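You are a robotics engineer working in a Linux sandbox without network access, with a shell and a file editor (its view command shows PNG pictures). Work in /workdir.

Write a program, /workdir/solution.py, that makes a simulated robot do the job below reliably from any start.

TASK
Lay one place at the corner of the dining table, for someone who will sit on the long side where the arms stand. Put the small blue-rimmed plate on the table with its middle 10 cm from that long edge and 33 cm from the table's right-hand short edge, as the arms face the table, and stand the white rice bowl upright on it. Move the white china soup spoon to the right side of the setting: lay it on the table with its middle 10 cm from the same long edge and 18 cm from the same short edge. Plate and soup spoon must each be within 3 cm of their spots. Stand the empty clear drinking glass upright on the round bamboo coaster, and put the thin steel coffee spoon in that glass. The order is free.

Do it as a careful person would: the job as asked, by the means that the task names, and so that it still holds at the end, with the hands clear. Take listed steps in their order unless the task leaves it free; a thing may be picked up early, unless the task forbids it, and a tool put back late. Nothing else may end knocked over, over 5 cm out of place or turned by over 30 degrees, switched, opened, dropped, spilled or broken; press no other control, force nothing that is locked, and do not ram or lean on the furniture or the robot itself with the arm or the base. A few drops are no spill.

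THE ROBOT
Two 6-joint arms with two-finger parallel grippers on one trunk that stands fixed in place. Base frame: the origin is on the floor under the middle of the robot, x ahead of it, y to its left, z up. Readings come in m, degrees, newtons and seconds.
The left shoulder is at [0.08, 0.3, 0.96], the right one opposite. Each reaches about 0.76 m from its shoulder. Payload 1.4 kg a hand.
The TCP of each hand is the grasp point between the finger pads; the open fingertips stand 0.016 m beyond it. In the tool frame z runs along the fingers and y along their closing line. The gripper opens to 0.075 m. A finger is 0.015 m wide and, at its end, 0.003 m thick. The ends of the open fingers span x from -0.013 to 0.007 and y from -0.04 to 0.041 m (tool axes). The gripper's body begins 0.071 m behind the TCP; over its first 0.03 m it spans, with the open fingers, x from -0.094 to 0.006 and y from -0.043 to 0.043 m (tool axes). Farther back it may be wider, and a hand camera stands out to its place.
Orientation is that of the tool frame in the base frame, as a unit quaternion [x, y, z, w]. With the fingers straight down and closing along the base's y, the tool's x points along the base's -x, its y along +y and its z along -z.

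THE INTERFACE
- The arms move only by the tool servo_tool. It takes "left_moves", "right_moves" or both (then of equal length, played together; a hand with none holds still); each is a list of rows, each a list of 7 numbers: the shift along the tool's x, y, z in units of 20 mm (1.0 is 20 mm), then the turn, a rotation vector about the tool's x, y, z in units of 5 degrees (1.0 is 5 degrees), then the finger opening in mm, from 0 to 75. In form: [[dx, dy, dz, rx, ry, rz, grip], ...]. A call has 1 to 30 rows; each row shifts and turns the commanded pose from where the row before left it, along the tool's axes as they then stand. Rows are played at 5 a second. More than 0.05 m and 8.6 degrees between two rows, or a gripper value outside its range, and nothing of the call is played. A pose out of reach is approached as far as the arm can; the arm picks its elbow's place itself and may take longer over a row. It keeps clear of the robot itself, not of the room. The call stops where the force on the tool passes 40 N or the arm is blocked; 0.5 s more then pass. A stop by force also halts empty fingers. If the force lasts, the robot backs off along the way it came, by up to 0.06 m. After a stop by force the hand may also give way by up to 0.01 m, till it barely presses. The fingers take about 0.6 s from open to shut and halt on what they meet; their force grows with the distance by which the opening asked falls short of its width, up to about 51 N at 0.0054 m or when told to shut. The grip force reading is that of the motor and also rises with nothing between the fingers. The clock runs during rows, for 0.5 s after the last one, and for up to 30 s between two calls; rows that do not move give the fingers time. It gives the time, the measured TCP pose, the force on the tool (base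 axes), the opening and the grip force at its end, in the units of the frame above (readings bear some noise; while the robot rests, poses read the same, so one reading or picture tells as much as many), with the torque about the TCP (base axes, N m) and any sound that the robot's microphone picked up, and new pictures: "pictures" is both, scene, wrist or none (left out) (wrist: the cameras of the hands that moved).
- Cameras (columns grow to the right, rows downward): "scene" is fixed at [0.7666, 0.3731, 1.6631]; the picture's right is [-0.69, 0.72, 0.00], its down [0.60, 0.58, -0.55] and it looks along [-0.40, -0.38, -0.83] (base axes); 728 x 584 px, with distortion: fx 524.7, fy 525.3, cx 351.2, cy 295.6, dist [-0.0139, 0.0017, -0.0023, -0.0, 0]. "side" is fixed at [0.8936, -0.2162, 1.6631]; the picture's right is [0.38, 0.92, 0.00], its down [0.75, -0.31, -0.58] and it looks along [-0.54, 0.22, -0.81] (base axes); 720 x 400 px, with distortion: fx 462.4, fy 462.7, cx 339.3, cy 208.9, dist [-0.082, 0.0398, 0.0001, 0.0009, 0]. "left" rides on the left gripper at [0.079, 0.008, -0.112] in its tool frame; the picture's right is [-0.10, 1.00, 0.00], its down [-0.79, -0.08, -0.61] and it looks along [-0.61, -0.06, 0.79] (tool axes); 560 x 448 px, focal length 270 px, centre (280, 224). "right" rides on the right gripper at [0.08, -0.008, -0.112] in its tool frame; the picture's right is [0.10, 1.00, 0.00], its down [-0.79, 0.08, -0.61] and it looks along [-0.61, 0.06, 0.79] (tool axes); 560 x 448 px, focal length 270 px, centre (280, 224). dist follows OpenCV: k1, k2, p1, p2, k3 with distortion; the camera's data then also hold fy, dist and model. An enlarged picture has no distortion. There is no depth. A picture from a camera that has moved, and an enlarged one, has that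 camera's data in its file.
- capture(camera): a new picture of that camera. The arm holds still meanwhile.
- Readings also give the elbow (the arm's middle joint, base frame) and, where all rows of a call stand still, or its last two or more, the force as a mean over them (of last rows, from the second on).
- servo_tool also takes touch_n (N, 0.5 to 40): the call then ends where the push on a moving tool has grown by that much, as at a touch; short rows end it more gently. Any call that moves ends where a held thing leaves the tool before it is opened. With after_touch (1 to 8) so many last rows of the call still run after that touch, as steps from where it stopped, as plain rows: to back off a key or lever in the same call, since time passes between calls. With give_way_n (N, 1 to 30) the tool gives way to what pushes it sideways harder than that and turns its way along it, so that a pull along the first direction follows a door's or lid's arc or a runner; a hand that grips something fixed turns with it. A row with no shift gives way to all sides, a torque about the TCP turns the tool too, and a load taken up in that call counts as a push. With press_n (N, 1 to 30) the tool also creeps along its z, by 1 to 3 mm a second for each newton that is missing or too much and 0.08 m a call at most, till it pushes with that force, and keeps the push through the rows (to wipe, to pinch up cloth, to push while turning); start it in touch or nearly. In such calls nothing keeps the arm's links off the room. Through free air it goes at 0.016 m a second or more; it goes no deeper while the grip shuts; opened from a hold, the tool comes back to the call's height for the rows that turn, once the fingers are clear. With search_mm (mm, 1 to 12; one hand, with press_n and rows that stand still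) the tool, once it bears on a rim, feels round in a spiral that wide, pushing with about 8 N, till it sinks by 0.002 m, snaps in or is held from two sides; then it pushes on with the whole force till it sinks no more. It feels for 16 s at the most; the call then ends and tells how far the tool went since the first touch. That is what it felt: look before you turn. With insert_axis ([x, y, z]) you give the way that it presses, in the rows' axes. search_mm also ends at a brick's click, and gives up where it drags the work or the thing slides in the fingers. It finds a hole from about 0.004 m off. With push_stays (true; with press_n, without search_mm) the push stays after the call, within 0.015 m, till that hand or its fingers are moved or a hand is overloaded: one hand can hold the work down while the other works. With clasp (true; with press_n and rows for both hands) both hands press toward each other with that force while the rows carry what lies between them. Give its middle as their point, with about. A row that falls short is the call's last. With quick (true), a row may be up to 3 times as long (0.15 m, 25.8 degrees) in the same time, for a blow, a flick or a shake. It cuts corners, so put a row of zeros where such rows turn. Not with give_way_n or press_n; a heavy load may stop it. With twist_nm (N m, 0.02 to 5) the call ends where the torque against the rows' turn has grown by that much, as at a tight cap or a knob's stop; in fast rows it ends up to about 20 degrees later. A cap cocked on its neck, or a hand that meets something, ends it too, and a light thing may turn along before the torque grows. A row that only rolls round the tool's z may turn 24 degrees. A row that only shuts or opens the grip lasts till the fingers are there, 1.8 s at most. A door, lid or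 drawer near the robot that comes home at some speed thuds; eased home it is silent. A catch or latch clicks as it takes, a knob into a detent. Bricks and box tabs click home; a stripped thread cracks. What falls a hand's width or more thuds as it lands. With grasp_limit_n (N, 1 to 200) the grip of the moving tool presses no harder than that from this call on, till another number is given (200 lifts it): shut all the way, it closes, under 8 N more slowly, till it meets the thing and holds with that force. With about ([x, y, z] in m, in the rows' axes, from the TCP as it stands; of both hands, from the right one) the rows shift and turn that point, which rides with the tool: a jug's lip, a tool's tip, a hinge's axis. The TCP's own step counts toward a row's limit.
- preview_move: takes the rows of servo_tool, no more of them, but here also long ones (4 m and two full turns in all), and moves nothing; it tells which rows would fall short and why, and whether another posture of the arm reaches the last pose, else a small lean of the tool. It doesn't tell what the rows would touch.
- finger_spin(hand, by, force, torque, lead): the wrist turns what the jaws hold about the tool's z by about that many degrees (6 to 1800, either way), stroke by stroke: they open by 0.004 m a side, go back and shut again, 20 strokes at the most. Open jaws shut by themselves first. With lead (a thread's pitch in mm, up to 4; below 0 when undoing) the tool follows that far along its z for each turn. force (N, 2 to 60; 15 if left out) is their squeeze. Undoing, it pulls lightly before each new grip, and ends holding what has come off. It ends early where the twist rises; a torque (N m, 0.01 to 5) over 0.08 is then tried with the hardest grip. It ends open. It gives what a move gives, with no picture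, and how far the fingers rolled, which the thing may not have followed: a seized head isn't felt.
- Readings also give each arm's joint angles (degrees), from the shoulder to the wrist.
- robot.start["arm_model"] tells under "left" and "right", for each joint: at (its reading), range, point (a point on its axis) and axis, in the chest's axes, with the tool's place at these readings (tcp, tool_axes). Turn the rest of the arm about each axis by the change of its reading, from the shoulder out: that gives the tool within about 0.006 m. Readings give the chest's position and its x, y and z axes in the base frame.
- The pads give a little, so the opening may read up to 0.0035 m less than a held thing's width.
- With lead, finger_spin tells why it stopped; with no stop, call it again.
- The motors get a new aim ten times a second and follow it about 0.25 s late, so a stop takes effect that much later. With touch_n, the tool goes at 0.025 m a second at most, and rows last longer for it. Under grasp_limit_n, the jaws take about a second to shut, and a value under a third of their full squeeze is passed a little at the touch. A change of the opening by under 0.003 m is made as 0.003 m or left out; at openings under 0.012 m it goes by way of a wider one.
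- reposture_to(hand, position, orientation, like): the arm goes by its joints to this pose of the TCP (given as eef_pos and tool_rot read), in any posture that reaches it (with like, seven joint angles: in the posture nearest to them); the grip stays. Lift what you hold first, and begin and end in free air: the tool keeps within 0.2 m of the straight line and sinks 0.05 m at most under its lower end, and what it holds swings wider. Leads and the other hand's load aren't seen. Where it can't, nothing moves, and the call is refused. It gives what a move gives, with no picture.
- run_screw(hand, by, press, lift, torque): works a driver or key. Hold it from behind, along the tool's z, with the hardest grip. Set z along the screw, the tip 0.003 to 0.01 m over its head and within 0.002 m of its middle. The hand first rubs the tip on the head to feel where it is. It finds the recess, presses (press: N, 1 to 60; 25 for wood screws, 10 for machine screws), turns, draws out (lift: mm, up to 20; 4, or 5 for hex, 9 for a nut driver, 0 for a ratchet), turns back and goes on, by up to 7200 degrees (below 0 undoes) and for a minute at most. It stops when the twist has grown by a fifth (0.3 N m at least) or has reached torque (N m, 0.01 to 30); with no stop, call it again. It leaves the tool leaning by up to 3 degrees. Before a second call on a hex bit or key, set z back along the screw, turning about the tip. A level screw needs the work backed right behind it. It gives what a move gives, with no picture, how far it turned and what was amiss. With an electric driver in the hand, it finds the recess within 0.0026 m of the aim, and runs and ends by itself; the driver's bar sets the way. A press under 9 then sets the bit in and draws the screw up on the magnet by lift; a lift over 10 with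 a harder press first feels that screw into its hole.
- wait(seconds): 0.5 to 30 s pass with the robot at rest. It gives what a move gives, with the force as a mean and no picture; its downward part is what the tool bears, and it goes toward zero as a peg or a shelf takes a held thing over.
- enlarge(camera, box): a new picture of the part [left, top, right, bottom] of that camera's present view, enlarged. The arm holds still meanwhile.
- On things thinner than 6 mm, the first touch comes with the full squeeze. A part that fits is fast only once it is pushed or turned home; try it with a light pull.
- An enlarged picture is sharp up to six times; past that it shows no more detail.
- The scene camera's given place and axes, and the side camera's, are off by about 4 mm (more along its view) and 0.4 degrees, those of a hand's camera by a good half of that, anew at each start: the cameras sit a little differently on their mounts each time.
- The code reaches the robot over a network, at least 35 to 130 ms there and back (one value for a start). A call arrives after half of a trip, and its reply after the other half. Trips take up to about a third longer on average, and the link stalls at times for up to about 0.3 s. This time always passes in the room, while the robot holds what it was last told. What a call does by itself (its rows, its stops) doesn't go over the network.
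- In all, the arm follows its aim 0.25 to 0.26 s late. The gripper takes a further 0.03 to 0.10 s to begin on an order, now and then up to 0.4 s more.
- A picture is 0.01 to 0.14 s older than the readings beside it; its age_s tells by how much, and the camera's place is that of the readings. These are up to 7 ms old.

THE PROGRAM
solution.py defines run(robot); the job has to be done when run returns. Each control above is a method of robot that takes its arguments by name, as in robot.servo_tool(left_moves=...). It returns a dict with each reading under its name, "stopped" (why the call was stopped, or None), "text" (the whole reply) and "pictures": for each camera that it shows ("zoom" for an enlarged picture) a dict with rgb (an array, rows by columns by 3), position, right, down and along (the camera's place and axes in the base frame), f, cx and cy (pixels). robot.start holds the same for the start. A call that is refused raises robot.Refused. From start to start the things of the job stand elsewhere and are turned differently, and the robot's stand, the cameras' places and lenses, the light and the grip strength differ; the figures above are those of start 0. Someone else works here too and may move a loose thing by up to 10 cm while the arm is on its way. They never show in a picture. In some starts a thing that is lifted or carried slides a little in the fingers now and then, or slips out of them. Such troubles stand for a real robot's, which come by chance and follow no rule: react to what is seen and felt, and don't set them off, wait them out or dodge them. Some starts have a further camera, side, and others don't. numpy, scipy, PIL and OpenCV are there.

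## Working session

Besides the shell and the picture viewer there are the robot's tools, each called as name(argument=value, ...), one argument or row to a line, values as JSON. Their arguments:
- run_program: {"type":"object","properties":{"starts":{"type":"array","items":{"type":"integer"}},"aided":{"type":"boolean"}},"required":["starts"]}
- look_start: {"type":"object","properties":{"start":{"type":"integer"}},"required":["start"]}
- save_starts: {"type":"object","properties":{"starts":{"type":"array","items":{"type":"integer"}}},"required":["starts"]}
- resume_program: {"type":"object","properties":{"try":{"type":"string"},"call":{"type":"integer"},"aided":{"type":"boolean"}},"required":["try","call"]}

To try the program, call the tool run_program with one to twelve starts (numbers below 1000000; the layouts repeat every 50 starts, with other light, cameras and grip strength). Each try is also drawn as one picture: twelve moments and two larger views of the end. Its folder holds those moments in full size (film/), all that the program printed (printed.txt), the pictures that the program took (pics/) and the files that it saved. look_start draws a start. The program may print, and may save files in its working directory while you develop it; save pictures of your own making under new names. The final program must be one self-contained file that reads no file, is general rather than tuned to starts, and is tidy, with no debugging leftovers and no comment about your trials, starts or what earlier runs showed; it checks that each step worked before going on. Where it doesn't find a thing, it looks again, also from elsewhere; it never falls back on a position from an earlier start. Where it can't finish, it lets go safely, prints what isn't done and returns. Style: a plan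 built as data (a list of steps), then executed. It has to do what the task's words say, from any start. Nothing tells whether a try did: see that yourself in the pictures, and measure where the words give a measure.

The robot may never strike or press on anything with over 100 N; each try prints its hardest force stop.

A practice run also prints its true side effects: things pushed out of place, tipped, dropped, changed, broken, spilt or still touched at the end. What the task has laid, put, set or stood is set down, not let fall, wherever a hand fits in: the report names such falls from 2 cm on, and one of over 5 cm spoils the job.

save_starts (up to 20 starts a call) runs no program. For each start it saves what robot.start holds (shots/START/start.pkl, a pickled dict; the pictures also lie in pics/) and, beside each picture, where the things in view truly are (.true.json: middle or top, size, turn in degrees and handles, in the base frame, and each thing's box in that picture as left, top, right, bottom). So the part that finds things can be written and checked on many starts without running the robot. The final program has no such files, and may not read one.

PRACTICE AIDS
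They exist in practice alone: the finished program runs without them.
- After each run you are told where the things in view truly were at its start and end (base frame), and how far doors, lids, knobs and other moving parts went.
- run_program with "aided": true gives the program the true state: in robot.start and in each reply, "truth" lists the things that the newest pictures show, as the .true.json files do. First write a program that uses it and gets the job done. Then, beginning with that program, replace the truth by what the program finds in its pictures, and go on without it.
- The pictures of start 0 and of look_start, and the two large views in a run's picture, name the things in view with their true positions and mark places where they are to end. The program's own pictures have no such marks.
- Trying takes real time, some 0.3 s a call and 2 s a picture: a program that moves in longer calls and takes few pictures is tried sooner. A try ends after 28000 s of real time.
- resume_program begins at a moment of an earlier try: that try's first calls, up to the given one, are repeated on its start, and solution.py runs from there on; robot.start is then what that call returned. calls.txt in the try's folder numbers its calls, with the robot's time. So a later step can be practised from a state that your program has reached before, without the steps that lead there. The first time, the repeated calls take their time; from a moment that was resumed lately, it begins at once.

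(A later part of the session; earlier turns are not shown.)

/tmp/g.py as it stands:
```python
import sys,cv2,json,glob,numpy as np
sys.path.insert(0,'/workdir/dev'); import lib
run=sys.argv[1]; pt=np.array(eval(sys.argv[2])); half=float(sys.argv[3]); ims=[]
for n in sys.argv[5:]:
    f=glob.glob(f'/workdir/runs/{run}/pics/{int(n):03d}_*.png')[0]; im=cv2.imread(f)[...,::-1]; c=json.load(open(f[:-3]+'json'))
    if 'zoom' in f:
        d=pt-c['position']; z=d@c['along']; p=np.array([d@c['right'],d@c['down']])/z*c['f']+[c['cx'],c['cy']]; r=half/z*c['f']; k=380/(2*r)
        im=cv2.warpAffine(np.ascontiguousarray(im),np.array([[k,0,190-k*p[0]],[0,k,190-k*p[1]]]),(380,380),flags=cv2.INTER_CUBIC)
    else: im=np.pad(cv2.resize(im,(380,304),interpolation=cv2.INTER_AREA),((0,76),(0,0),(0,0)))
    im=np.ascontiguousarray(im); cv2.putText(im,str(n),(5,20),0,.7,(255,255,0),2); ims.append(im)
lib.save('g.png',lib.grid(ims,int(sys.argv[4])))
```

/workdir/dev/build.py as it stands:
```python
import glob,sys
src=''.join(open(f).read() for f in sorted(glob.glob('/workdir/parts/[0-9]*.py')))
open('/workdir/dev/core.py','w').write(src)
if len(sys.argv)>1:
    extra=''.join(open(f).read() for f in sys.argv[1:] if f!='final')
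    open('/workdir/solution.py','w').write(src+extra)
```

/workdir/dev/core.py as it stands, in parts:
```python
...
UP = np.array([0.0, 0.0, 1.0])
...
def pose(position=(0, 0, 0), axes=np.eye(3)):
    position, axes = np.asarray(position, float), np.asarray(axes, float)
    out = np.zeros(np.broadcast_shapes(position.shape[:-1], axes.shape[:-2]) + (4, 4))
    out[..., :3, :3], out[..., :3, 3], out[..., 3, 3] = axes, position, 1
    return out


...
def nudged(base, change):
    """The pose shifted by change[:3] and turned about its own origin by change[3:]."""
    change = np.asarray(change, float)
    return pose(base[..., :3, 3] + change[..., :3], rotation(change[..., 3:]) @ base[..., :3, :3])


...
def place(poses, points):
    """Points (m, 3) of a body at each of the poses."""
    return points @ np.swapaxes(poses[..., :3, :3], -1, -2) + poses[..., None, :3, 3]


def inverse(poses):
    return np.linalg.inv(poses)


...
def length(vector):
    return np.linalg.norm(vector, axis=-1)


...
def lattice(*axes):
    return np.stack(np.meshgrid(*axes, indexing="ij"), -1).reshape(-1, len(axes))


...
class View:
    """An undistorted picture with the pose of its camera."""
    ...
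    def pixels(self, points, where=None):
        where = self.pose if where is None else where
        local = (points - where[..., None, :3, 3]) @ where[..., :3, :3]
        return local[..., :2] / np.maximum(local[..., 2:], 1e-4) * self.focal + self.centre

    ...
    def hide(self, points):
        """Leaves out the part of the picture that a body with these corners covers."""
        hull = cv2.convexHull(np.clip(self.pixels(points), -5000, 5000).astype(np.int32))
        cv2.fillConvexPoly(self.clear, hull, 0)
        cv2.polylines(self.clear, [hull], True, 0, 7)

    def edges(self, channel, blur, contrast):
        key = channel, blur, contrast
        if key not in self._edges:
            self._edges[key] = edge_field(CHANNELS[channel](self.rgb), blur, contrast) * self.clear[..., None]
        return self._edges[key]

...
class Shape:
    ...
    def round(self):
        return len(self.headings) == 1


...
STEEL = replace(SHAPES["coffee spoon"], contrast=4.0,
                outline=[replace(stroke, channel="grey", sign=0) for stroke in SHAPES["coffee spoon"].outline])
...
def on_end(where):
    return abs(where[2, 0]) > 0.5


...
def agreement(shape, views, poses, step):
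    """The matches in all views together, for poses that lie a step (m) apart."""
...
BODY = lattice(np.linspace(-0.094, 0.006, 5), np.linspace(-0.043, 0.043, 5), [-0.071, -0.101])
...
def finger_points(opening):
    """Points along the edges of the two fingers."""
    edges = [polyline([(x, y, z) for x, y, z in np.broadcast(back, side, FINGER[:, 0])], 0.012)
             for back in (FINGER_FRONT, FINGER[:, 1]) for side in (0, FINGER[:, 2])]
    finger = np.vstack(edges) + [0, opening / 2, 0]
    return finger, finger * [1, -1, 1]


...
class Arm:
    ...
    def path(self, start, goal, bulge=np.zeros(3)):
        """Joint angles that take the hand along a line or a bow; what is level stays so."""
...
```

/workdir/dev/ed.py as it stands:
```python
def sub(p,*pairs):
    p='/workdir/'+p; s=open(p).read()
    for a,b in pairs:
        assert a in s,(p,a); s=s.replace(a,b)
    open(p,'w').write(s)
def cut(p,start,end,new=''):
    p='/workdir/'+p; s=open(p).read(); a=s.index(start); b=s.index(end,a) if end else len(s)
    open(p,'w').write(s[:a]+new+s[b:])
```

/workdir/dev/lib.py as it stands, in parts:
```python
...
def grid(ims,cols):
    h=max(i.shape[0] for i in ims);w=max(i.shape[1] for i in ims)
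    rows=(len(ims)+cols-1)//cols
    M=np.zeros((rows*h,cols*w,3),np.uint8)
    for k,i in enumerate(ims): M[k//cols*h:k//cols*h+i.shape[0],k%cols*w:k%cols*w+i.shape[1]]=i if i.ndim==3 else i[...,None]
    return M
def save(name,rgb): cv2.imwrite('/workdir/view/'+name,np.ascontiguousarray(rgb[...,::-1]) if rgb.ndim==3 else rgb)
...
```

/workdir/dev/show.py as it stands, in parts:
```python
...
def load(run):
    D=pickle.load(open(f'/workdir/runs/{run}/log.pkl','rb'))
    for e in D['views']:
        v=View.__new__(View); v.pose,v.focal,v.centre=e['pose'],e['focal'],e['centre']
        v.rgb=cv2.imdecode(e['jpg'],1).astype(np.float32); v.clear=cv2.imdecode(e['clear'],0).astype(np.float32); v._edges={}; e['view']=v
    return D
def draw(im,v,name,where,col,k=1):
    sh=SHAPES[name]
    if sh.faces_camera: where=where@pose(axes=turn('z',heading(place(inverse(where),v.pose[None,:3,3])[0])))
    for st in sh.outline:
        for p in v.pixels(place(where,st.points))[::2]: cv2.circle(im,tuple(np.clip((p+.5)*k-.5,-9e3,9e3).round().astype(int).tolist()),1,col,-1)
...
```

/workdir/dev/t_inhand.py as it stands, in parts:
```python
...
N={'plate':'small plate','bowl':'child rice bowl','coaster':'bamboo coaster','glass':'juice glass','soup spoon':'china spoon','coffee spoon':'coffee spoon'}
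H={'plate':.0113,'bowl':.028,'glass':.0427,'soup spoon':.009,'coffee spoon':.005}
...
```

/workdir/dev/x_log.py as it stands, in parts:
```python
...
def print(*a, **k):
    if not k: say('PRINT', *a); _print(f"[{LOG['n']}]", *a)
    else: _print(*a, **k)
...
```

run_program(
  starts=[40,41],
  aided=true,
)

```text
start 40: the program ran to its end; ended at 544 s after 393 calls; force stops 0; side effects: none; picture: runs/040_start40/film.png
truly, at the start (base frame, m): small plate middle [0.529, 0.24, 0.771], turned 0.0 degrees; dining table top [0.445, 0.67, 0.76], turned 0.0 degrees; child rice bowl middle [0.535, -0.186, 0.788], turned 89.0 degrees; china spoon middle [0.342, 0.201, 0.769], turned 90.0 degrees; juice glass middle [0.367, -0.247, 0.803], turned 16.0 degrees; bamboo coaster middle [0.55, 0.03, 0.763], turned 0.0 degrees; coffee spoon middle [0.448, -0.069, 0.765], turned 88.0 degrees; mangosteen middle [0.66, -0.24, 0.782], turned 0.0 degrees; filled dough ball middle [0.665, 0.22, 0.78], turned 0.0 degrees; stone mortar middle [0.7, 0.38, 0.796], turned 0.0 degrees; guava middle [0.66, -0.13, 0.793], turned 0.0 degrees; tea cup middle [0.635, 0.08, 0.783], turned 0.0 degrees; tea cup middle [0.635, 0.01, 0.783], turned 80.0 degrees; tea cup middle [0.703, 0.08, 0.783], turned 40.0 degrees; scale needle middle [0.791, -0.15, 0.872], turned to 0.2 degrees (shut 0.0, open 360.0); table gas stove knob middle [0.685, 0.598, 0.808], turned to 0.0 degrees (shut 0.0, open 150.0)
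truly, at the end (base frame, m): small plate middle [0.411, 0.0, 0.771], turned -43.0 degrees; dining table top [0.445, 0.67, 0.76], turned 0.0 degrees; child rice bowl middle [0.414, 0.008, 0.796], turned 120.0 degrees; china spoon middle [0.41, -0.149, 0.769], turned 0.0 degrees; juice glass middle [0.55, 0.034, 0.809], turned 61.0 degrees; bamboo coaster middle [0.55, 0.03, 0.763], turned 0.0 degrees; coffee spoon middle [0.567, 0.028, 0.835], turned 155.0 degrees
truly, parts that move: scale needle turns from 0 (shut) to 360 (open) degrees: 0.2 at the start, 0.2 to 0.2 on the way, 0.2 at the end; table gas stove knob turns from 0 (shut) to 150 (open) degrees: 0 at the start, 0 to 0 on the way, 0 at the end; scale pan slides from -2 (shut) to 22 (open) mm: 0 at the start, 0 to 0 on the way, 0 at the end; gas lock lever turns from 0 (shut) to 90 (open) degrees: 90 at the start, 90 to 90 on the way, 90 at the end
[393] The place is laid.

start 41: the program ran to its end; ended at 268 s after 210 calls; force stops 0; side effects: none; picture: runs/040_start41/film.png
truly, at the start (base frame, m): small plate middle [0.52, 0.22, 0.771], turned 0.0 degrees; dining table top [0.445, 0.67, 0.76], turned 0.0 degrees; child rice bowl middle [0.542, -0.175, 0.788], turned -72.0 degrees; china spoon middle [0.351, 0.242, 0.769], turned 90.0 degrees; juice glass middle [0.359, -0.264, 0.803], turned -167.0 degrees; bamboo coaster middle [0.55, 0.03, 0.763], turned 0.0 degrees; coffee spoon middle [0.371, -0.046, 0.765], turned 150.0 degrees; mangosteen middle [0.66, -0.24, 0.782], turned 0.0 degrees; filled dough ball middle [0.665, 0.22, 0.78], turned 0.0 degrees; guava middle [0.66, -0.13, 0.793], turned 0.0 degrees; stone mortar middle [0.7, 0.38, 0.796], turned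 0.0 degrees; tea cup middle [0.635, 0.08, 0.783], turned 0.0 degrees; tea cup middle [0.635, 0.01, 0.783], turned 80.0 degrees; tea cup middle [0.703, 0.08, 0.783], turned 40.0 degrees; scale needle middle [0.791, -0.15, 0.872], turned to 0.2 degrees (shut 0.0, open 360.0); table gas stove knob middle [0.685, 0.598, 0.808], turned to 0.0 degrees (shut 0.0, open 150.0)
truly, at the end (base frame, m): small plate middle [0.407, 0.0, 0.771], turned -44.0 degrees; dining table top [0.445, 0.67, 0.76], turned 0.0 degrees; child rice bowl middle [0.41, 0.002, 0.796], turned -34.0 degrees; china spoon middle [0.408, -0.148, 0.769], turned 0.0 degrees; juice glass middle [0.545, 0.026, 0.809], turned -138.0 degrees; bamboo coaster middle [0.55, 0.03, 0.763], turned 0.0 degrees; coffee spoon middle [0.563, 0.034, 0.835], turned -155.0 degrees; mangosteen middle [0.66, -0.24, 0.782], turned 0.0 degrees; stone mortar middle [0.7, 0.38, 0.796], turned 0.0 degrees
truly, parts that move: scale needle turns from 0 (shut) to 360 (open) degrees: 0.2 at the start, 0.2 to 0.2 on the way, 0.2 at the end; table gas stove knob turns from 0 (shut) to 150 (open) degrees: 0 at the start, 0 to 0 on the way, 0 at the end; scale pan slides from -2 (shut) to 22 (open) mm: 0 at the start, 0 to 0 on the way, 0 at the end
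[210] The place is laid.
```

```bash
cd /workdir && grep -v -E "confirm notice|l look|r look" runs/040_start40/log.txt | awk -F'[][]' '{split($2,a," "); if (a[1]>=91 && a[1]<=128) print}' | sed 's/   */ /g' | cut -c1-170; python dev/rep.py 040_start40 | sed 's/ n[0-9]//g; s/   */ /g' | cut -c1-220 | head -24
```

```text
[ 91 139.4] r go<take<take at [100.8 312.6 39. ] miss [-0.7 -0.1 -2. ] [-0.1 0.4 -0.2] w 6.0 F [-3.5, -2.7, -2.7]
[ 94 139.4] firm coffee spoon [-1.6 -0.5 -1.1] -> [-1.5 -0.5 -1.1] best 1.26
[ 95 142.7] r put<run<run at [ 94.2 401.9 68.8] miss [0.7 1.8 0.6] [ 0.3 -0.2 0.1] w 6.0 F [4.3, 3.9, -0.6]
[ 98 142.7] firm coffee spoon [ 0.9 0.2 -0.5] -> [ 0.6 0.3 -0.7] best 1.32
[ 99 146.7] r put<run<run at [132.8 450.6 134.8] miss [ 0.3 -0.3 -3.4] [-0.3 0.3 0.2] w 6.0 F [5.7, 8.0, 0.7]
[102 146.7] firm coffee spoon [-0.3 2.4 -0.7] -> [-0.4 1.6 -1.1] best 0.85
[103 150.6] r put<run<run at [193.7 436.5 204.3] miss [-0.2 0.7 -3.8] [-0.3 0.5 -0. ] w 6.0 F [4.6, 4.9, 0.9]
[107 153.7] TRUESLIDE coffee spoon go<follow_slide<follow_slide [ 5.6 -3. -12.1] w 6.0 true@107 [187. 417. 169.] yaw -121.0 tilt 55 foot 104
[107 153.7] r go<follow_slide<follow_slide at [191. 432.5 203.7] miss [-0.3 0.7 -0.4] [ 0.1 -0.1 0.1] w 6.0 F [-4.8, -4.8, -2.4]
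[107 153.7] SLIDE coffee spoon [ 0.3 1.7 -1.5] -> [ 5.6 -3. -12.1] best 0.39
[108 155.6] r put<run<run at [190.2 378.9 218.4] miss [-0.4 0.2 -1.9] [-0.4 0.3 0. ] w 6.0 F [3.4, 4.1, -0.3]
[111 155.6] firm coffee spoon [ 5.3 -1.9 -12.1] -> [ 5.1 -1.9 -12.2] best 0.45
[112 158.0] r put<run<run at [239.6 357.2 234.9] miss [-0.6 -0.8 -1.9] [-0.2 0.2 0.2] w 6.0 F [-7.9, -4.4, -2.4]
[115 158.0] firm coffee spoon [ 4.6 -1. -11.9] -> [ 4.5 -1. -12. ] best 0.46
[116 162.6] MOVED juice glass since 115 [14. 14. 0.] yaw 49.0 43.0 tilt 0
[116 162.6] TRUESLIDE coffee spoon go<set_down<put [ 3.3 -2.4 -21.7] w 6.0 true@116 [230. 351. 95.] yaw -145.0 tilt 55 foot 30
[116 162.6] r go<set_down<put at [240.5 359.1 127. ] miss [0.4 1.2 4. ] [ 0.2 -0.1 0.2] w 6.0 F [-0.8, -1.8, 1.9]
[117 164.0] r press<set_down<put at [236.3 356.5 117.7] miss [-0.6 -0. 0.5] [-0.1 0.2 0.1] w 6.0 F [0.7, -0.9, 1.3]
[117 164.0] sank 9.5
[118 165.3] r press<set_down<put at [233.6 354.5 112.3] miss [1.2 0.8 4.3] [ 0.4 -0.8 0. ] w 6.0 F [-0.7, -0.8, 1.1]
[118 165.3] sank 5.6
[119 166.5] r press<set_down<put at [231.6 353.4 109. ] miss [2. 1.8 6.6] [ 0.4 -1.1 -0.1] w 6.0 F [0.2, 0.8, 2.2]
[119 166.5] sank 3.3
[121 169.2] r grip 0.026 w 26.0 N 0.1 at [231.2 352.1 107.3]
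[122 171.6] r go<let_go<set_down at [196. 325.9 117.9] miss [-0.1 -0.7 -1.6] [-0.3 0.2 0.2] w 26.0 F [3.9, 3.8, -2.1]
[123 172.7] r go<park<free_hand at [196.3 326.1 127.3] miss [ 0.3 0.2 -2.7] [-0. 0. -0.] w 26.0 F [0.4, 1.4, -3.9]
[124 176.9] r travel<park<free_hand at [ -2.7 -72.3 257.3] miss [ 0.9 1.8 -1.8] [-0.1 0.3 0.2] w 74.8 F [-0.3, 2.1, -0.6]
[126 176.9] confirm survey<run<run plate OK [218.8 568.8 0. ] 0 [[0.89, 1.0], [0.75, 1.0]] true@126 [219. 570. 11.] yaw 0.0 tilt 0 foot 0
[126 176.9] confirm survey<run<run bowl OK [225.2 143.1 0. ] 0 [[0.96, 1.0], [0.96, 1.0]] true@126 [225. 144. 28.] yaw 89.0 tilt 0 foot 0
[126 176.9] confirm survey<run<run coaster OK [242.4 361.9 0. ] 0 [[0.39, 1.0], [0.49, 1.0]] true@126 [240. 360. 3.] yaw 0.0 tilt 0 foot 0
[126 176.9] confirm survey<run<run soup spoon OK [ 32.5 530.3 0. ] 90 [[0.97, 1.0], [0.73, 1.0]] true@126 [ 32. 531. 9.] yaw 90.0 tilt 0 foot 0
[126 176.9] confirm survey<run<run glass OK [247.9 370.1 6. ] -30 [[0.37, 1.0], [0.1, 1.0]] true@126 [257. 376. 49.] yaw 42.0 tilt 0 foot 6
[127 179.4] l travel<look_from_above<survey at [ 29. 599.5 187. ] miss [-1. -0.5 -3. ] [-0. 0.5 -0.1] w 75.2 F [-3.4, 1.6, -3.1]
040_start40 gl l w66 in(3 1 -2) t2 end(3 4) | co r w6 in(-1 -1 1) t1 end(-1 -1) | co r w6 in(-13 -1 0) t67 end(-38 -6) | so r w11 in(1 1 1) t0 end(1 3) | gl r w69 in(-0 2 -1) t0 end(-2 3) | co r w4 in(1 -0 0) t0 end(2 0)
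 [107 153.7] TRUESLIDE coffee spoon go<follow_slide<follow_slide [ 5.6 -3. -12.1] w 6.0 true@107 [187. 417. 169.] yaw -121.0 tilt 55 foot 104
 [107 153.7] SLIDE coffee spoon [ 0.3 1.7 -1.5] -> [ 5.6 -3. -12.1] best 0.39
 [116 162.6] MOVED juice glass since 115 [14. 14. 0.] yaw 49.0 43.0 tilt 0
 [116 162.6] TRUESLIDE coffee spoon go<set_down<put [ 3.3 -2.4 -21.7] w 6.0 true@116 [230. 351. 95.] yaw -145.0 tilt 55 foot 30
 [218 314.3] MOVED coffee spoon since 217 [ 2. -7. -7.] yaw -151.0 -164.0 tilt 68
 [219 316.8] MOVED coffee spoon since 218 [-2. 1. 6.] yaw -164.0 -166.0 tilt 75
 [223 319.6] MOVED coffee spoon since 222 [ -1. -26. -1.] yaw -166.0 -148.0 tilt 74
 [229 324.9] MOVED coffee spoon since 228 [-3. -1. -8.] yaw -148.0 -146.0 tilt 66
 [230 326.3] MOVED coffee spoon since 229 [-3. -3. -2.] yaw -146.0 -146.0 tilt 65
 [233 331.6] MOVED coffee spoon since 232 [ 3. -9. -46.] yaw -147.0 -159.0 tilt 0
 [262 383.6] find soup spoon None true@262 [100. 181. 9.] yaw 0.0 tilt 0 foot 0
 [365 517.0] TRUESLIDE bowl go<take<take [-6.8 1.8 1.4] w 3.2 true@365 [223. 148. 50.] yaw 96.0 tilt 3 foot 20
 [376 522.1] find soup spoon None true@376 [100. 181. 9.] yaw 0.0 tilt 0 foot 0
```

```bash
cd /workdir
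ls runs/039_start40/pics | grep png | awk -F_ '$1>=270 && $1<=360' | tr '\n' ' '
```

```text
271_zoom.png 272_zoom.png 275_left.png 277_left.png 280_right.png 282_right.png 284_zoom.png 285_zoom.png 289_right.png 290_zoom.png 291_zoom.png 293_right.png 297_zoom.png 298_zoom.png 299_right.png 302_zoom.png 303_zoom.png 304_right.png 307_zoom.png 308_zoom.png 309_right.png 317_zoom.png 318_zoom.png 320_left.png 323_left.png 326_right.png 328_right.png 330_zoom.png 331_zoom.png 333_left.png 335_left.png 339_right.png 341_right.png 343_zoom.png 344_zoom.png 347_left.png 348_zoom.png 349_zoom.png 351_left.png 356_zoom.png 357_zoom.png 358_left.png 360_zoom.png 
```

```bash
cd /workdir && python /tmp/g.py 039_start40 "[.45,.04,.77]" 0.13 4 271 307 317 320 272 308 318 323 326 328 335 341
```

```text
(no output)
```

View /workdir/view/g.png

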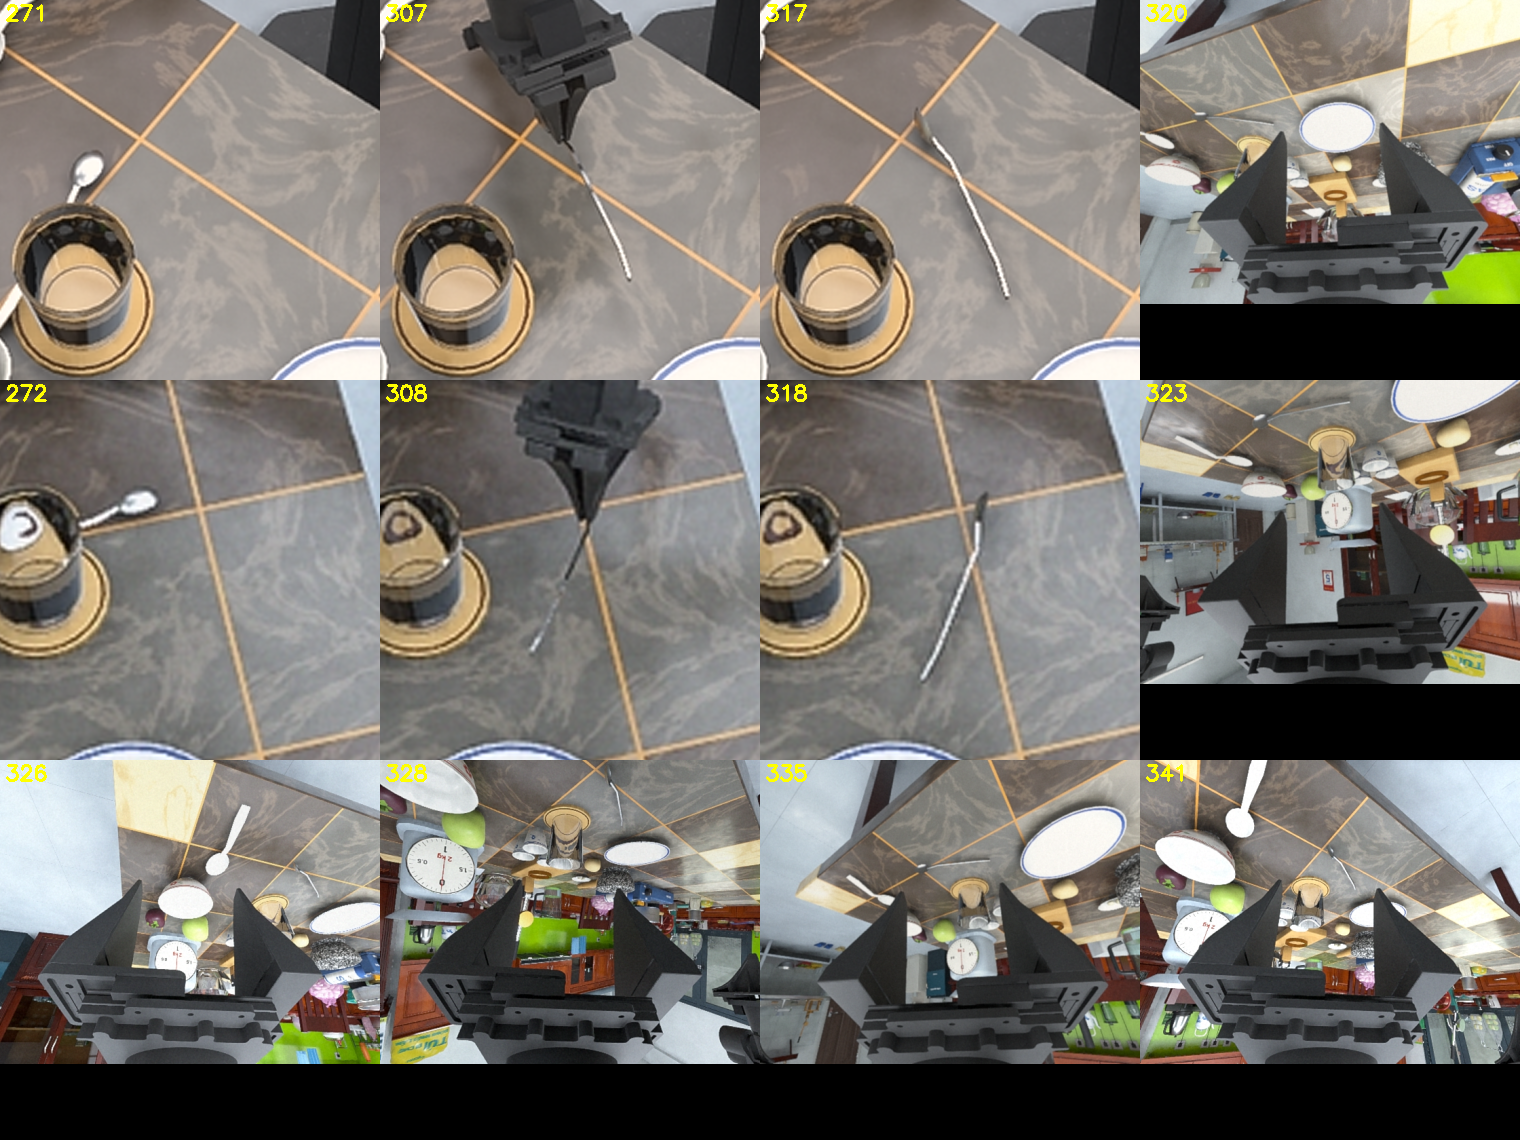

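```bash
cd /workdir && python dev/build.py >/dev/null && cat > dev/t_swing.py <<'E'
"""offline: scores of the hanging coffee spoon over swings, per view, plain and with the backdrop subtracted -> /tmp/onend.pkl"""
import sys,glob,pickle,copy; sys.path.insert(0,'/workdir/dev')
from t_inhand import *
import core
def view(e):
    v=View.__new__(View); v.pose,v.focal,v.centre=e['pose'],e['focal'],e['centre']
    v.rgb=cv2.imdecode(e['jpg'],1).astype(np.float32); v.clear=cv2.imdecode(e['clear'],0).astype(np.float32); v._edges={}; return v
slides = lattice([-3, 0, 3], [-2, 0, 2], [-2, 0, 2, 4], [0], np.arange(-45, 46, 1.5), [0])
rows=[]
for pat in sys.argv[1:]:
  for run in sorted(glob.glob(f'/workdir/runs/{pat}*/log.pkl')):
    run=run.split('/')[-2]
    D=pickle.load(open(f'/workdir/runs/{run}/log.pkl','rb')); c=np.r_[D['corner'],.76]; V=D['views']; first=None
    for i,e in enumerate(V):
        if e['tag'].startswith('look take'): first=None
        if not e['tag'].startswith('look follow'): continue
        zs=[z for z in V[max(0,i-2):i] if z['tag'].startswith('zoom put')]
        for side,(T,ld,w) in e['hands'].items():
            if not ld or ld[0]!='coffee spoon' or not zs or w<.001: continue
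            if first is None: first=ld[1]
            grip=first
            if not on_end(T@inverse(grip)): continue
            back=[z for z in V[:i] if z['tag'].startswith('zoom survey')][-len(zs):]
            true=np.array(e['truth'][N[ld[0]]]['centre'])-c
            grips = grip @ inverse(nudged(pose(), np.c_[slides[:, :3] / 1000, np.radians(slides[:, 3:])])); P=T@inverse(grips)
            now=[view(z) for z in zs]; dif=[view(z) for z in zs]
            for d,b in zip(dif,back): d.rgb=d.rgb-view(b).rgb
            rows.append(dict(run=run,n=e['n'],hand=agreement(STEEL,[view(e)],P,.0015),now=np.array([agreement(STEEL,[v],P,.0015) for v in now]),dif=np.array([agreement(STEEL,[v],P,.0015) for v in dif]),
               errs=length(place(P,H[ld[0]]*UP[None])[:,0]-true)*1e3,up=P[:,2,0],slides=slides))
pickle.dump(rows,open('/tmp/onend.pkl','wb')); print(len(rows))
E
time python dev/t_swing.py 025 027 028 034 035 036 038 040; cat > dev/t_swing2.py <<'E'
import pickle,numpy as np
np.set_printoptions(precision=2,suppress=True,linewidth=200)
R=pickle.load(open('/tmp/onend.pkl','rb')); L=lambda v:np.linalg.norm(v,axis=-1)
V={'plain':lambda r:r['hand']+r['now'].sum(0),'dif':lambda r:r['hand']+r['dif'].sum(0),'min':lambda r:r['hand']+np.minimum(r['now'],r['dif']).sum(0)}
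sw=R[0]['slides'][:,4]; z=(L(R[0]['slides'])==0).argmax()
R=[r for r in R if r['errs'][z]<4.5]; print(len(R))
for k,f in V.items():
    false=[];det=[]
    for r in R:
        s=f(r); false.append(s[(abs(sw)<=24)&(abs(sw)>5)].max()-s[abs(sw)<=5].max())
        for off in(-18,18):
            b=np.where(abs(sw-off)<=24,s,-9).argmax(); det.append((s[b]-s[abs(sw-off)<=5].max(),abs(sw[b])))
    false=np.array(false); det=np.array(det); i=np.argsort(-false)[:5]
    print(k,'worst false',[(R[j]['run'][1:3]+'_'+R[j]['run'][9:],R[j]['n'],round(float(false[j]),2)) for j in i])
    print('   detected right / wrong at margins',{m:(round(float(((det[:,0]>m)&(det[:,1]<=7)).mean()),2),round(float(((det[:,0]>m)&(det[:,1]>7)).mean()),3)) for m in(.1,.15,.2,.25,.3)})
E
python dev/t_swing2.py
```

```text
135
134
plain worst false [('40_40', 106, 0.25), ('36_3029', 128, 0.19), ('36_3029', 77, 0.17), ('25_1002', 86, 0.11), ('35_3013', 90, 0.11)]
   detected right / wrong at margins {0.1: (0.94, 0.022), 0.15: (0.9, 0.011), 0.2: (0.85, 0.007), 0.25: (0.79, 0.0), 0.3: (0.75, 0.0)}
dif worst false [('25_1002', 86, 0.27), ('40_40', 106, 0.2), ('38_5025', 139, 0.17), ('34_3006', 74, 0.15), ('35_3014', 88, 0.14)]
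   detected right / wrong at margins {0.1: (0.94, 0.022), 0.15: (0.93, 0.015), 0.2: (0.88, 0.015), 0.25: (0.84, 0.007), 0.3: (0.8, 0.007)}
min worst false [('40_40', 106, 0.25), ('25_1002', 86, 0.18), ('34_3000', 72, 0.08), ('38_5025', 139, 0.02), ('34_3009', 72, 0.02)]
   detected right / wrong at margins {0.1: (0.95, 0.022), 0.15: (0.91, 0.007), 0.2: (0.88, 0.004), 0.25: (0.83, 0.004), 0.3: (0.77, 0.0)}
real	0m49.681s
user	0m38.639s
sys	0m3.899s
```

```bash
cd /workdir && cat > /tmp/t10.py <<'E'
import sys; sys.path.insert(0,'/workdir/dev')
from show import *
R=pickle.load(open('/tmp/onend.pkl','rb')); ims=[]
for run,n in [('040_start40',106),('025_start1002',86),('040_start40',111),('040_start40',115)]:
    r=[r for r in R if r['run']==run and r['n']==n][0]; s=r['hand']+np.minimum(r['now'],r['dif']).sum(0); sw=r['slides'][:,4]
    b=np.where((abs(sw)<=24)&(abs(sw)>5),s,-9).argmax(); k0=np.where(abs(sw)<=5,s,-9).argmax(); sl=r['slides'][b]
    print(run,n,sl,'false',r['hand'][b].round(2),r['now'][:,b].round(2),r['dif'][:,b].round(2),'true',r['hand'][k0].round(2),r['now'][:,k0].round(2),r['dif'][:,k0].round(2))
    V=pickle.load(open(f'/workdir/runs/{run}/log.pkl','rb'))['views']; i=[k for k,e in enumerate(V) if e['n']==n and e['tag'].startswith('look')][0]
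    T=[h for h in V[i]['hands'].values() if h[1]][0][0]; g0=[h[1][1] for e in V[:i+1] if e['tag'].startswith('look take') for h in e['hands'].values() if h[1]][-1]
    g=g0@inverse(nudged(pose(),[sl[0]/1e3,sl[1]/1e3,sl[2]/1e3,0,np.radians(sl[4]),0]))
    for e in V[i-2:i]:
        v=View.__new__(View); v.pose,v.focal,v.centre=e['pose'],e['focal'],e['centre']; v.rgb=cv2.imdecode(e['jpg'],1)
        k=3; im=cv2.resize(v.rgb,None,fx=k,fy=k,interpolation=cv2.INTER_CUBIC)
        draw(im,v,'coffee spoon',T@inverse(g0),(0,255,0),k); draw(im,v,'coffee spoon',T@inverse(g),(255,0,0),k)
        p=(v.pixels((T@inverse(g0))[None,:3,3])[0]*k).astype(int); im=np.pad(im,((300,300),(300,300),(0,0)))
        ims.append(im[p[1]+130:p[1]+470,p[0]+130:p[0]+470])
lib.save('g.png',lib.grid(ims[::2]+ims[1::2],4))
E
python /tmp/t10.py
```

```text
040_start40 106 [ 3.   0.   4.   0.  22.5  0. ] false 0.23 [0.16 0.21] [0.12 0.24] true 0.26 [0.04 0.12] [0.05 0.01]
025_start1002 86 [  0.   2.   0.   0. -24.   0.] false 0.21 [0.01 0.29] [0.04 0.26] true 0.21 [-0.03  0.19] [-0.07  0.15]
040_start40 111 [  0.    2.    4.    0.  -13.5   0. ] false 0.24 [0.09 0.17] [0.06 0.17] true 0.19 [0.23 0.16] [0.25 0.24]
040_start40 115 [0. 0. 0. 0. 6. 0.] false 0.24 [0.04 0.15] [0.1  0.17] true 0.11 [0.1  0.28] [0.11 0.28]
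```

View /workdir/view/g.png

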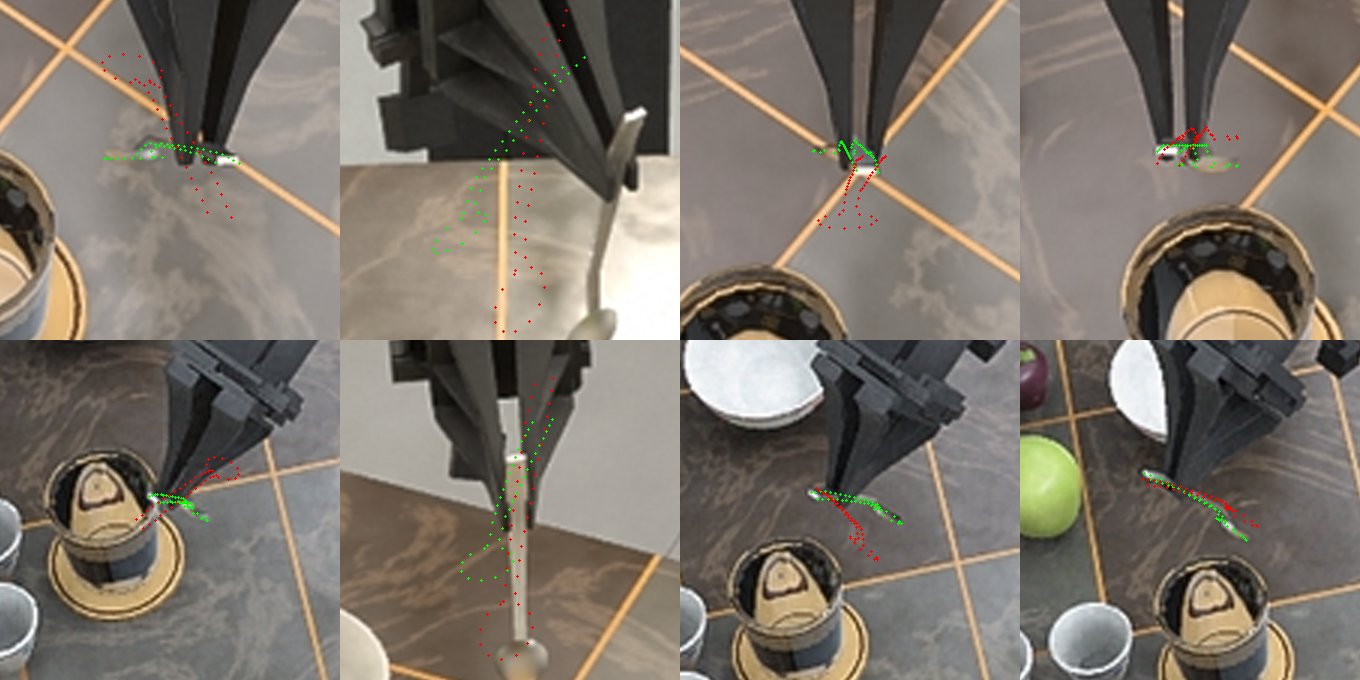

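```bash
cd /workdir && python - <<'E'
import sys; sys.path.insert(0,'dev')
from ed import *
sub('dev/t_swing.py',("            rows.append(dict(run=run,","""            hn=[view(z) for z in zs]; hd=[view(z) for z in zs]; hp=[view(z) for z in zs]
            for d,b in zip(hd,back): d.rgb=d.rgb-view(b).rgb
            for v in hn+hd+hp:
                for part in (*finger_points(w),BODY): v.hide(place(T,part))
            for a,b,p in zip(hn,hd,hp):
                for blur in (1,2,3):
                    x,y=a.edges('grey',blur,4.0),b.edges('grey',blur,4.0); p._edges['grey',blur,4.0]=np.where((length(x)<length(y))[...,None],x,y)
            S=lambda vs:np.array([agreement(STEEL,[v],P,.0015) for v in vs])
            rows.append(dict(hn=S(hn),hd=S(hd),hp=S(hp),run=run,"""))
sub('dev/t_swing2.py',("V={'plain'","V={'hide':lambda r:r['hand']+r['hn'].sum(0),'hide+dif':lambda r:r['hand']+r['hd'].sum(0),'hide+min':lambda r:r['hand']+np.minimum(r['hn'],r['hd']).sum(0),'hide+point':lambda r:r['hand']+r['hp'].sum(0),'scene only hide+dif':lambda r:r['hand']+r['hd'][0],'scene only hide+point':lambda r:r['hand']+r['hp'][0],'plain'"),
("R=[r for r in R if r['errs'][z]<4.5]","R=[r for r in R if r['errs'][z]<4.5 and not r['run'].startswith('025')]"))
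E
python dev/t_swing.py 027 028 034 035 036 038 040; python dev/t_swing2.py | head -15
```

```text
134
133
hide worst false [('28_2019', 101, 0.12), ('40_40', 106, 0.11), ('36_3029', 77, 0.11), ('34_3008', 69, 0.1), ('34_3006', 74, 0.07)]
   detected right / wrong at margins {0.1: (0.91, 0.011), 0.15: (0.86, 0.0), 0.2: (0.82, 0.0), 0.25: (0.75, 0.0), 0.3: (0.68, 0.0)}
hide+dif worst false [('34_3000', 72, 0.1), ('34_3006', 74, 0.1), ('34_3008', 69, 0.04), ('40_40', 106, 0.02), ('35_3013', 90, 0.01)]
   detected right / wrong at margins {0.1: (0.96, 0.004), 0.15: (0.92, 0.004), 0.2: (0.87, 0.0), 0.25: (0.82, 0.0), 0.3: (0.75, 0.0)}
hide+min worst false [('40_40', 106, 0.07), ('34_3006', 74, 0.06), ('34_3008', 69, 0.03), ('35_3014', 88, 0.02), ('28_2019', 188, 0.0)]
   detected right / wrong at margins {0.1: (0.95, 0.0), 0.15: (0.91, 0.0), 0.2: (0.87, 0.0), 0.25: (0.82, 0.0), 0.3: (0.74, 0.0)}
hide+point worst false [('40_40', 106, 0.04), ('34_3006', 74, 0.03), ('34_3008', 69, 0.03), ('35_3014', 88, 0.02), ('28_2019', 188, 0.0)]
   detected right / wrong at margins {0.1: (0.95, 0.0), 0.15: (0.91, 0.0), 0.2: (0.85, 0.0), 0.25: (0.82, 0.0), 0.3: (0.73, 0.0)}
scene only hide+dif worst false [('34_3009', 72, 0.13), ('34_3000', 72, 0.09), ('40_40', 106, 0.05), ('38_5004', 78, 0.04), ('28_2019', 188, 0.03)]
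   detected right / wrong at margins {0.1: (0.9, 0.008), 0.15: (0.81, 0.008), 0.2: (0.69, 0.004), 0.25: (0.56, 0.0), 0.3: (0.42, 0.0)}
scene only hide+point worst false [('36_3029', 77, 0.07), ('40_40', 106, 0.06), ('28_2019', 188, 0.04), ('35_3014', 88, 0.02), ('34_3009', 72, 0.02)]
   detected right / wrong at margins {0.1: (0.89, 0.0), 0.15: (0.8, 0.0), 0.2: (0.68, 0.0), 0.25: (0.53, 0.0), 0.3: (0.36, 0.0)}
plain worst false [('40_40', 106, 0.25), ('36_3029', 128, 0.19), ('36_3029', 77, 0.17), ('35_3013', 90, 0.11), ('38_5019', 125, 0.09)]
   detected right / wrong at margins {0.1: (0.94, 0.023), 0.15: (0.9, 0.011), 0.2: (0.86, 0.008), 0.25: (0.8, 0.0), 0.3: (0.75, 0.0)}
```

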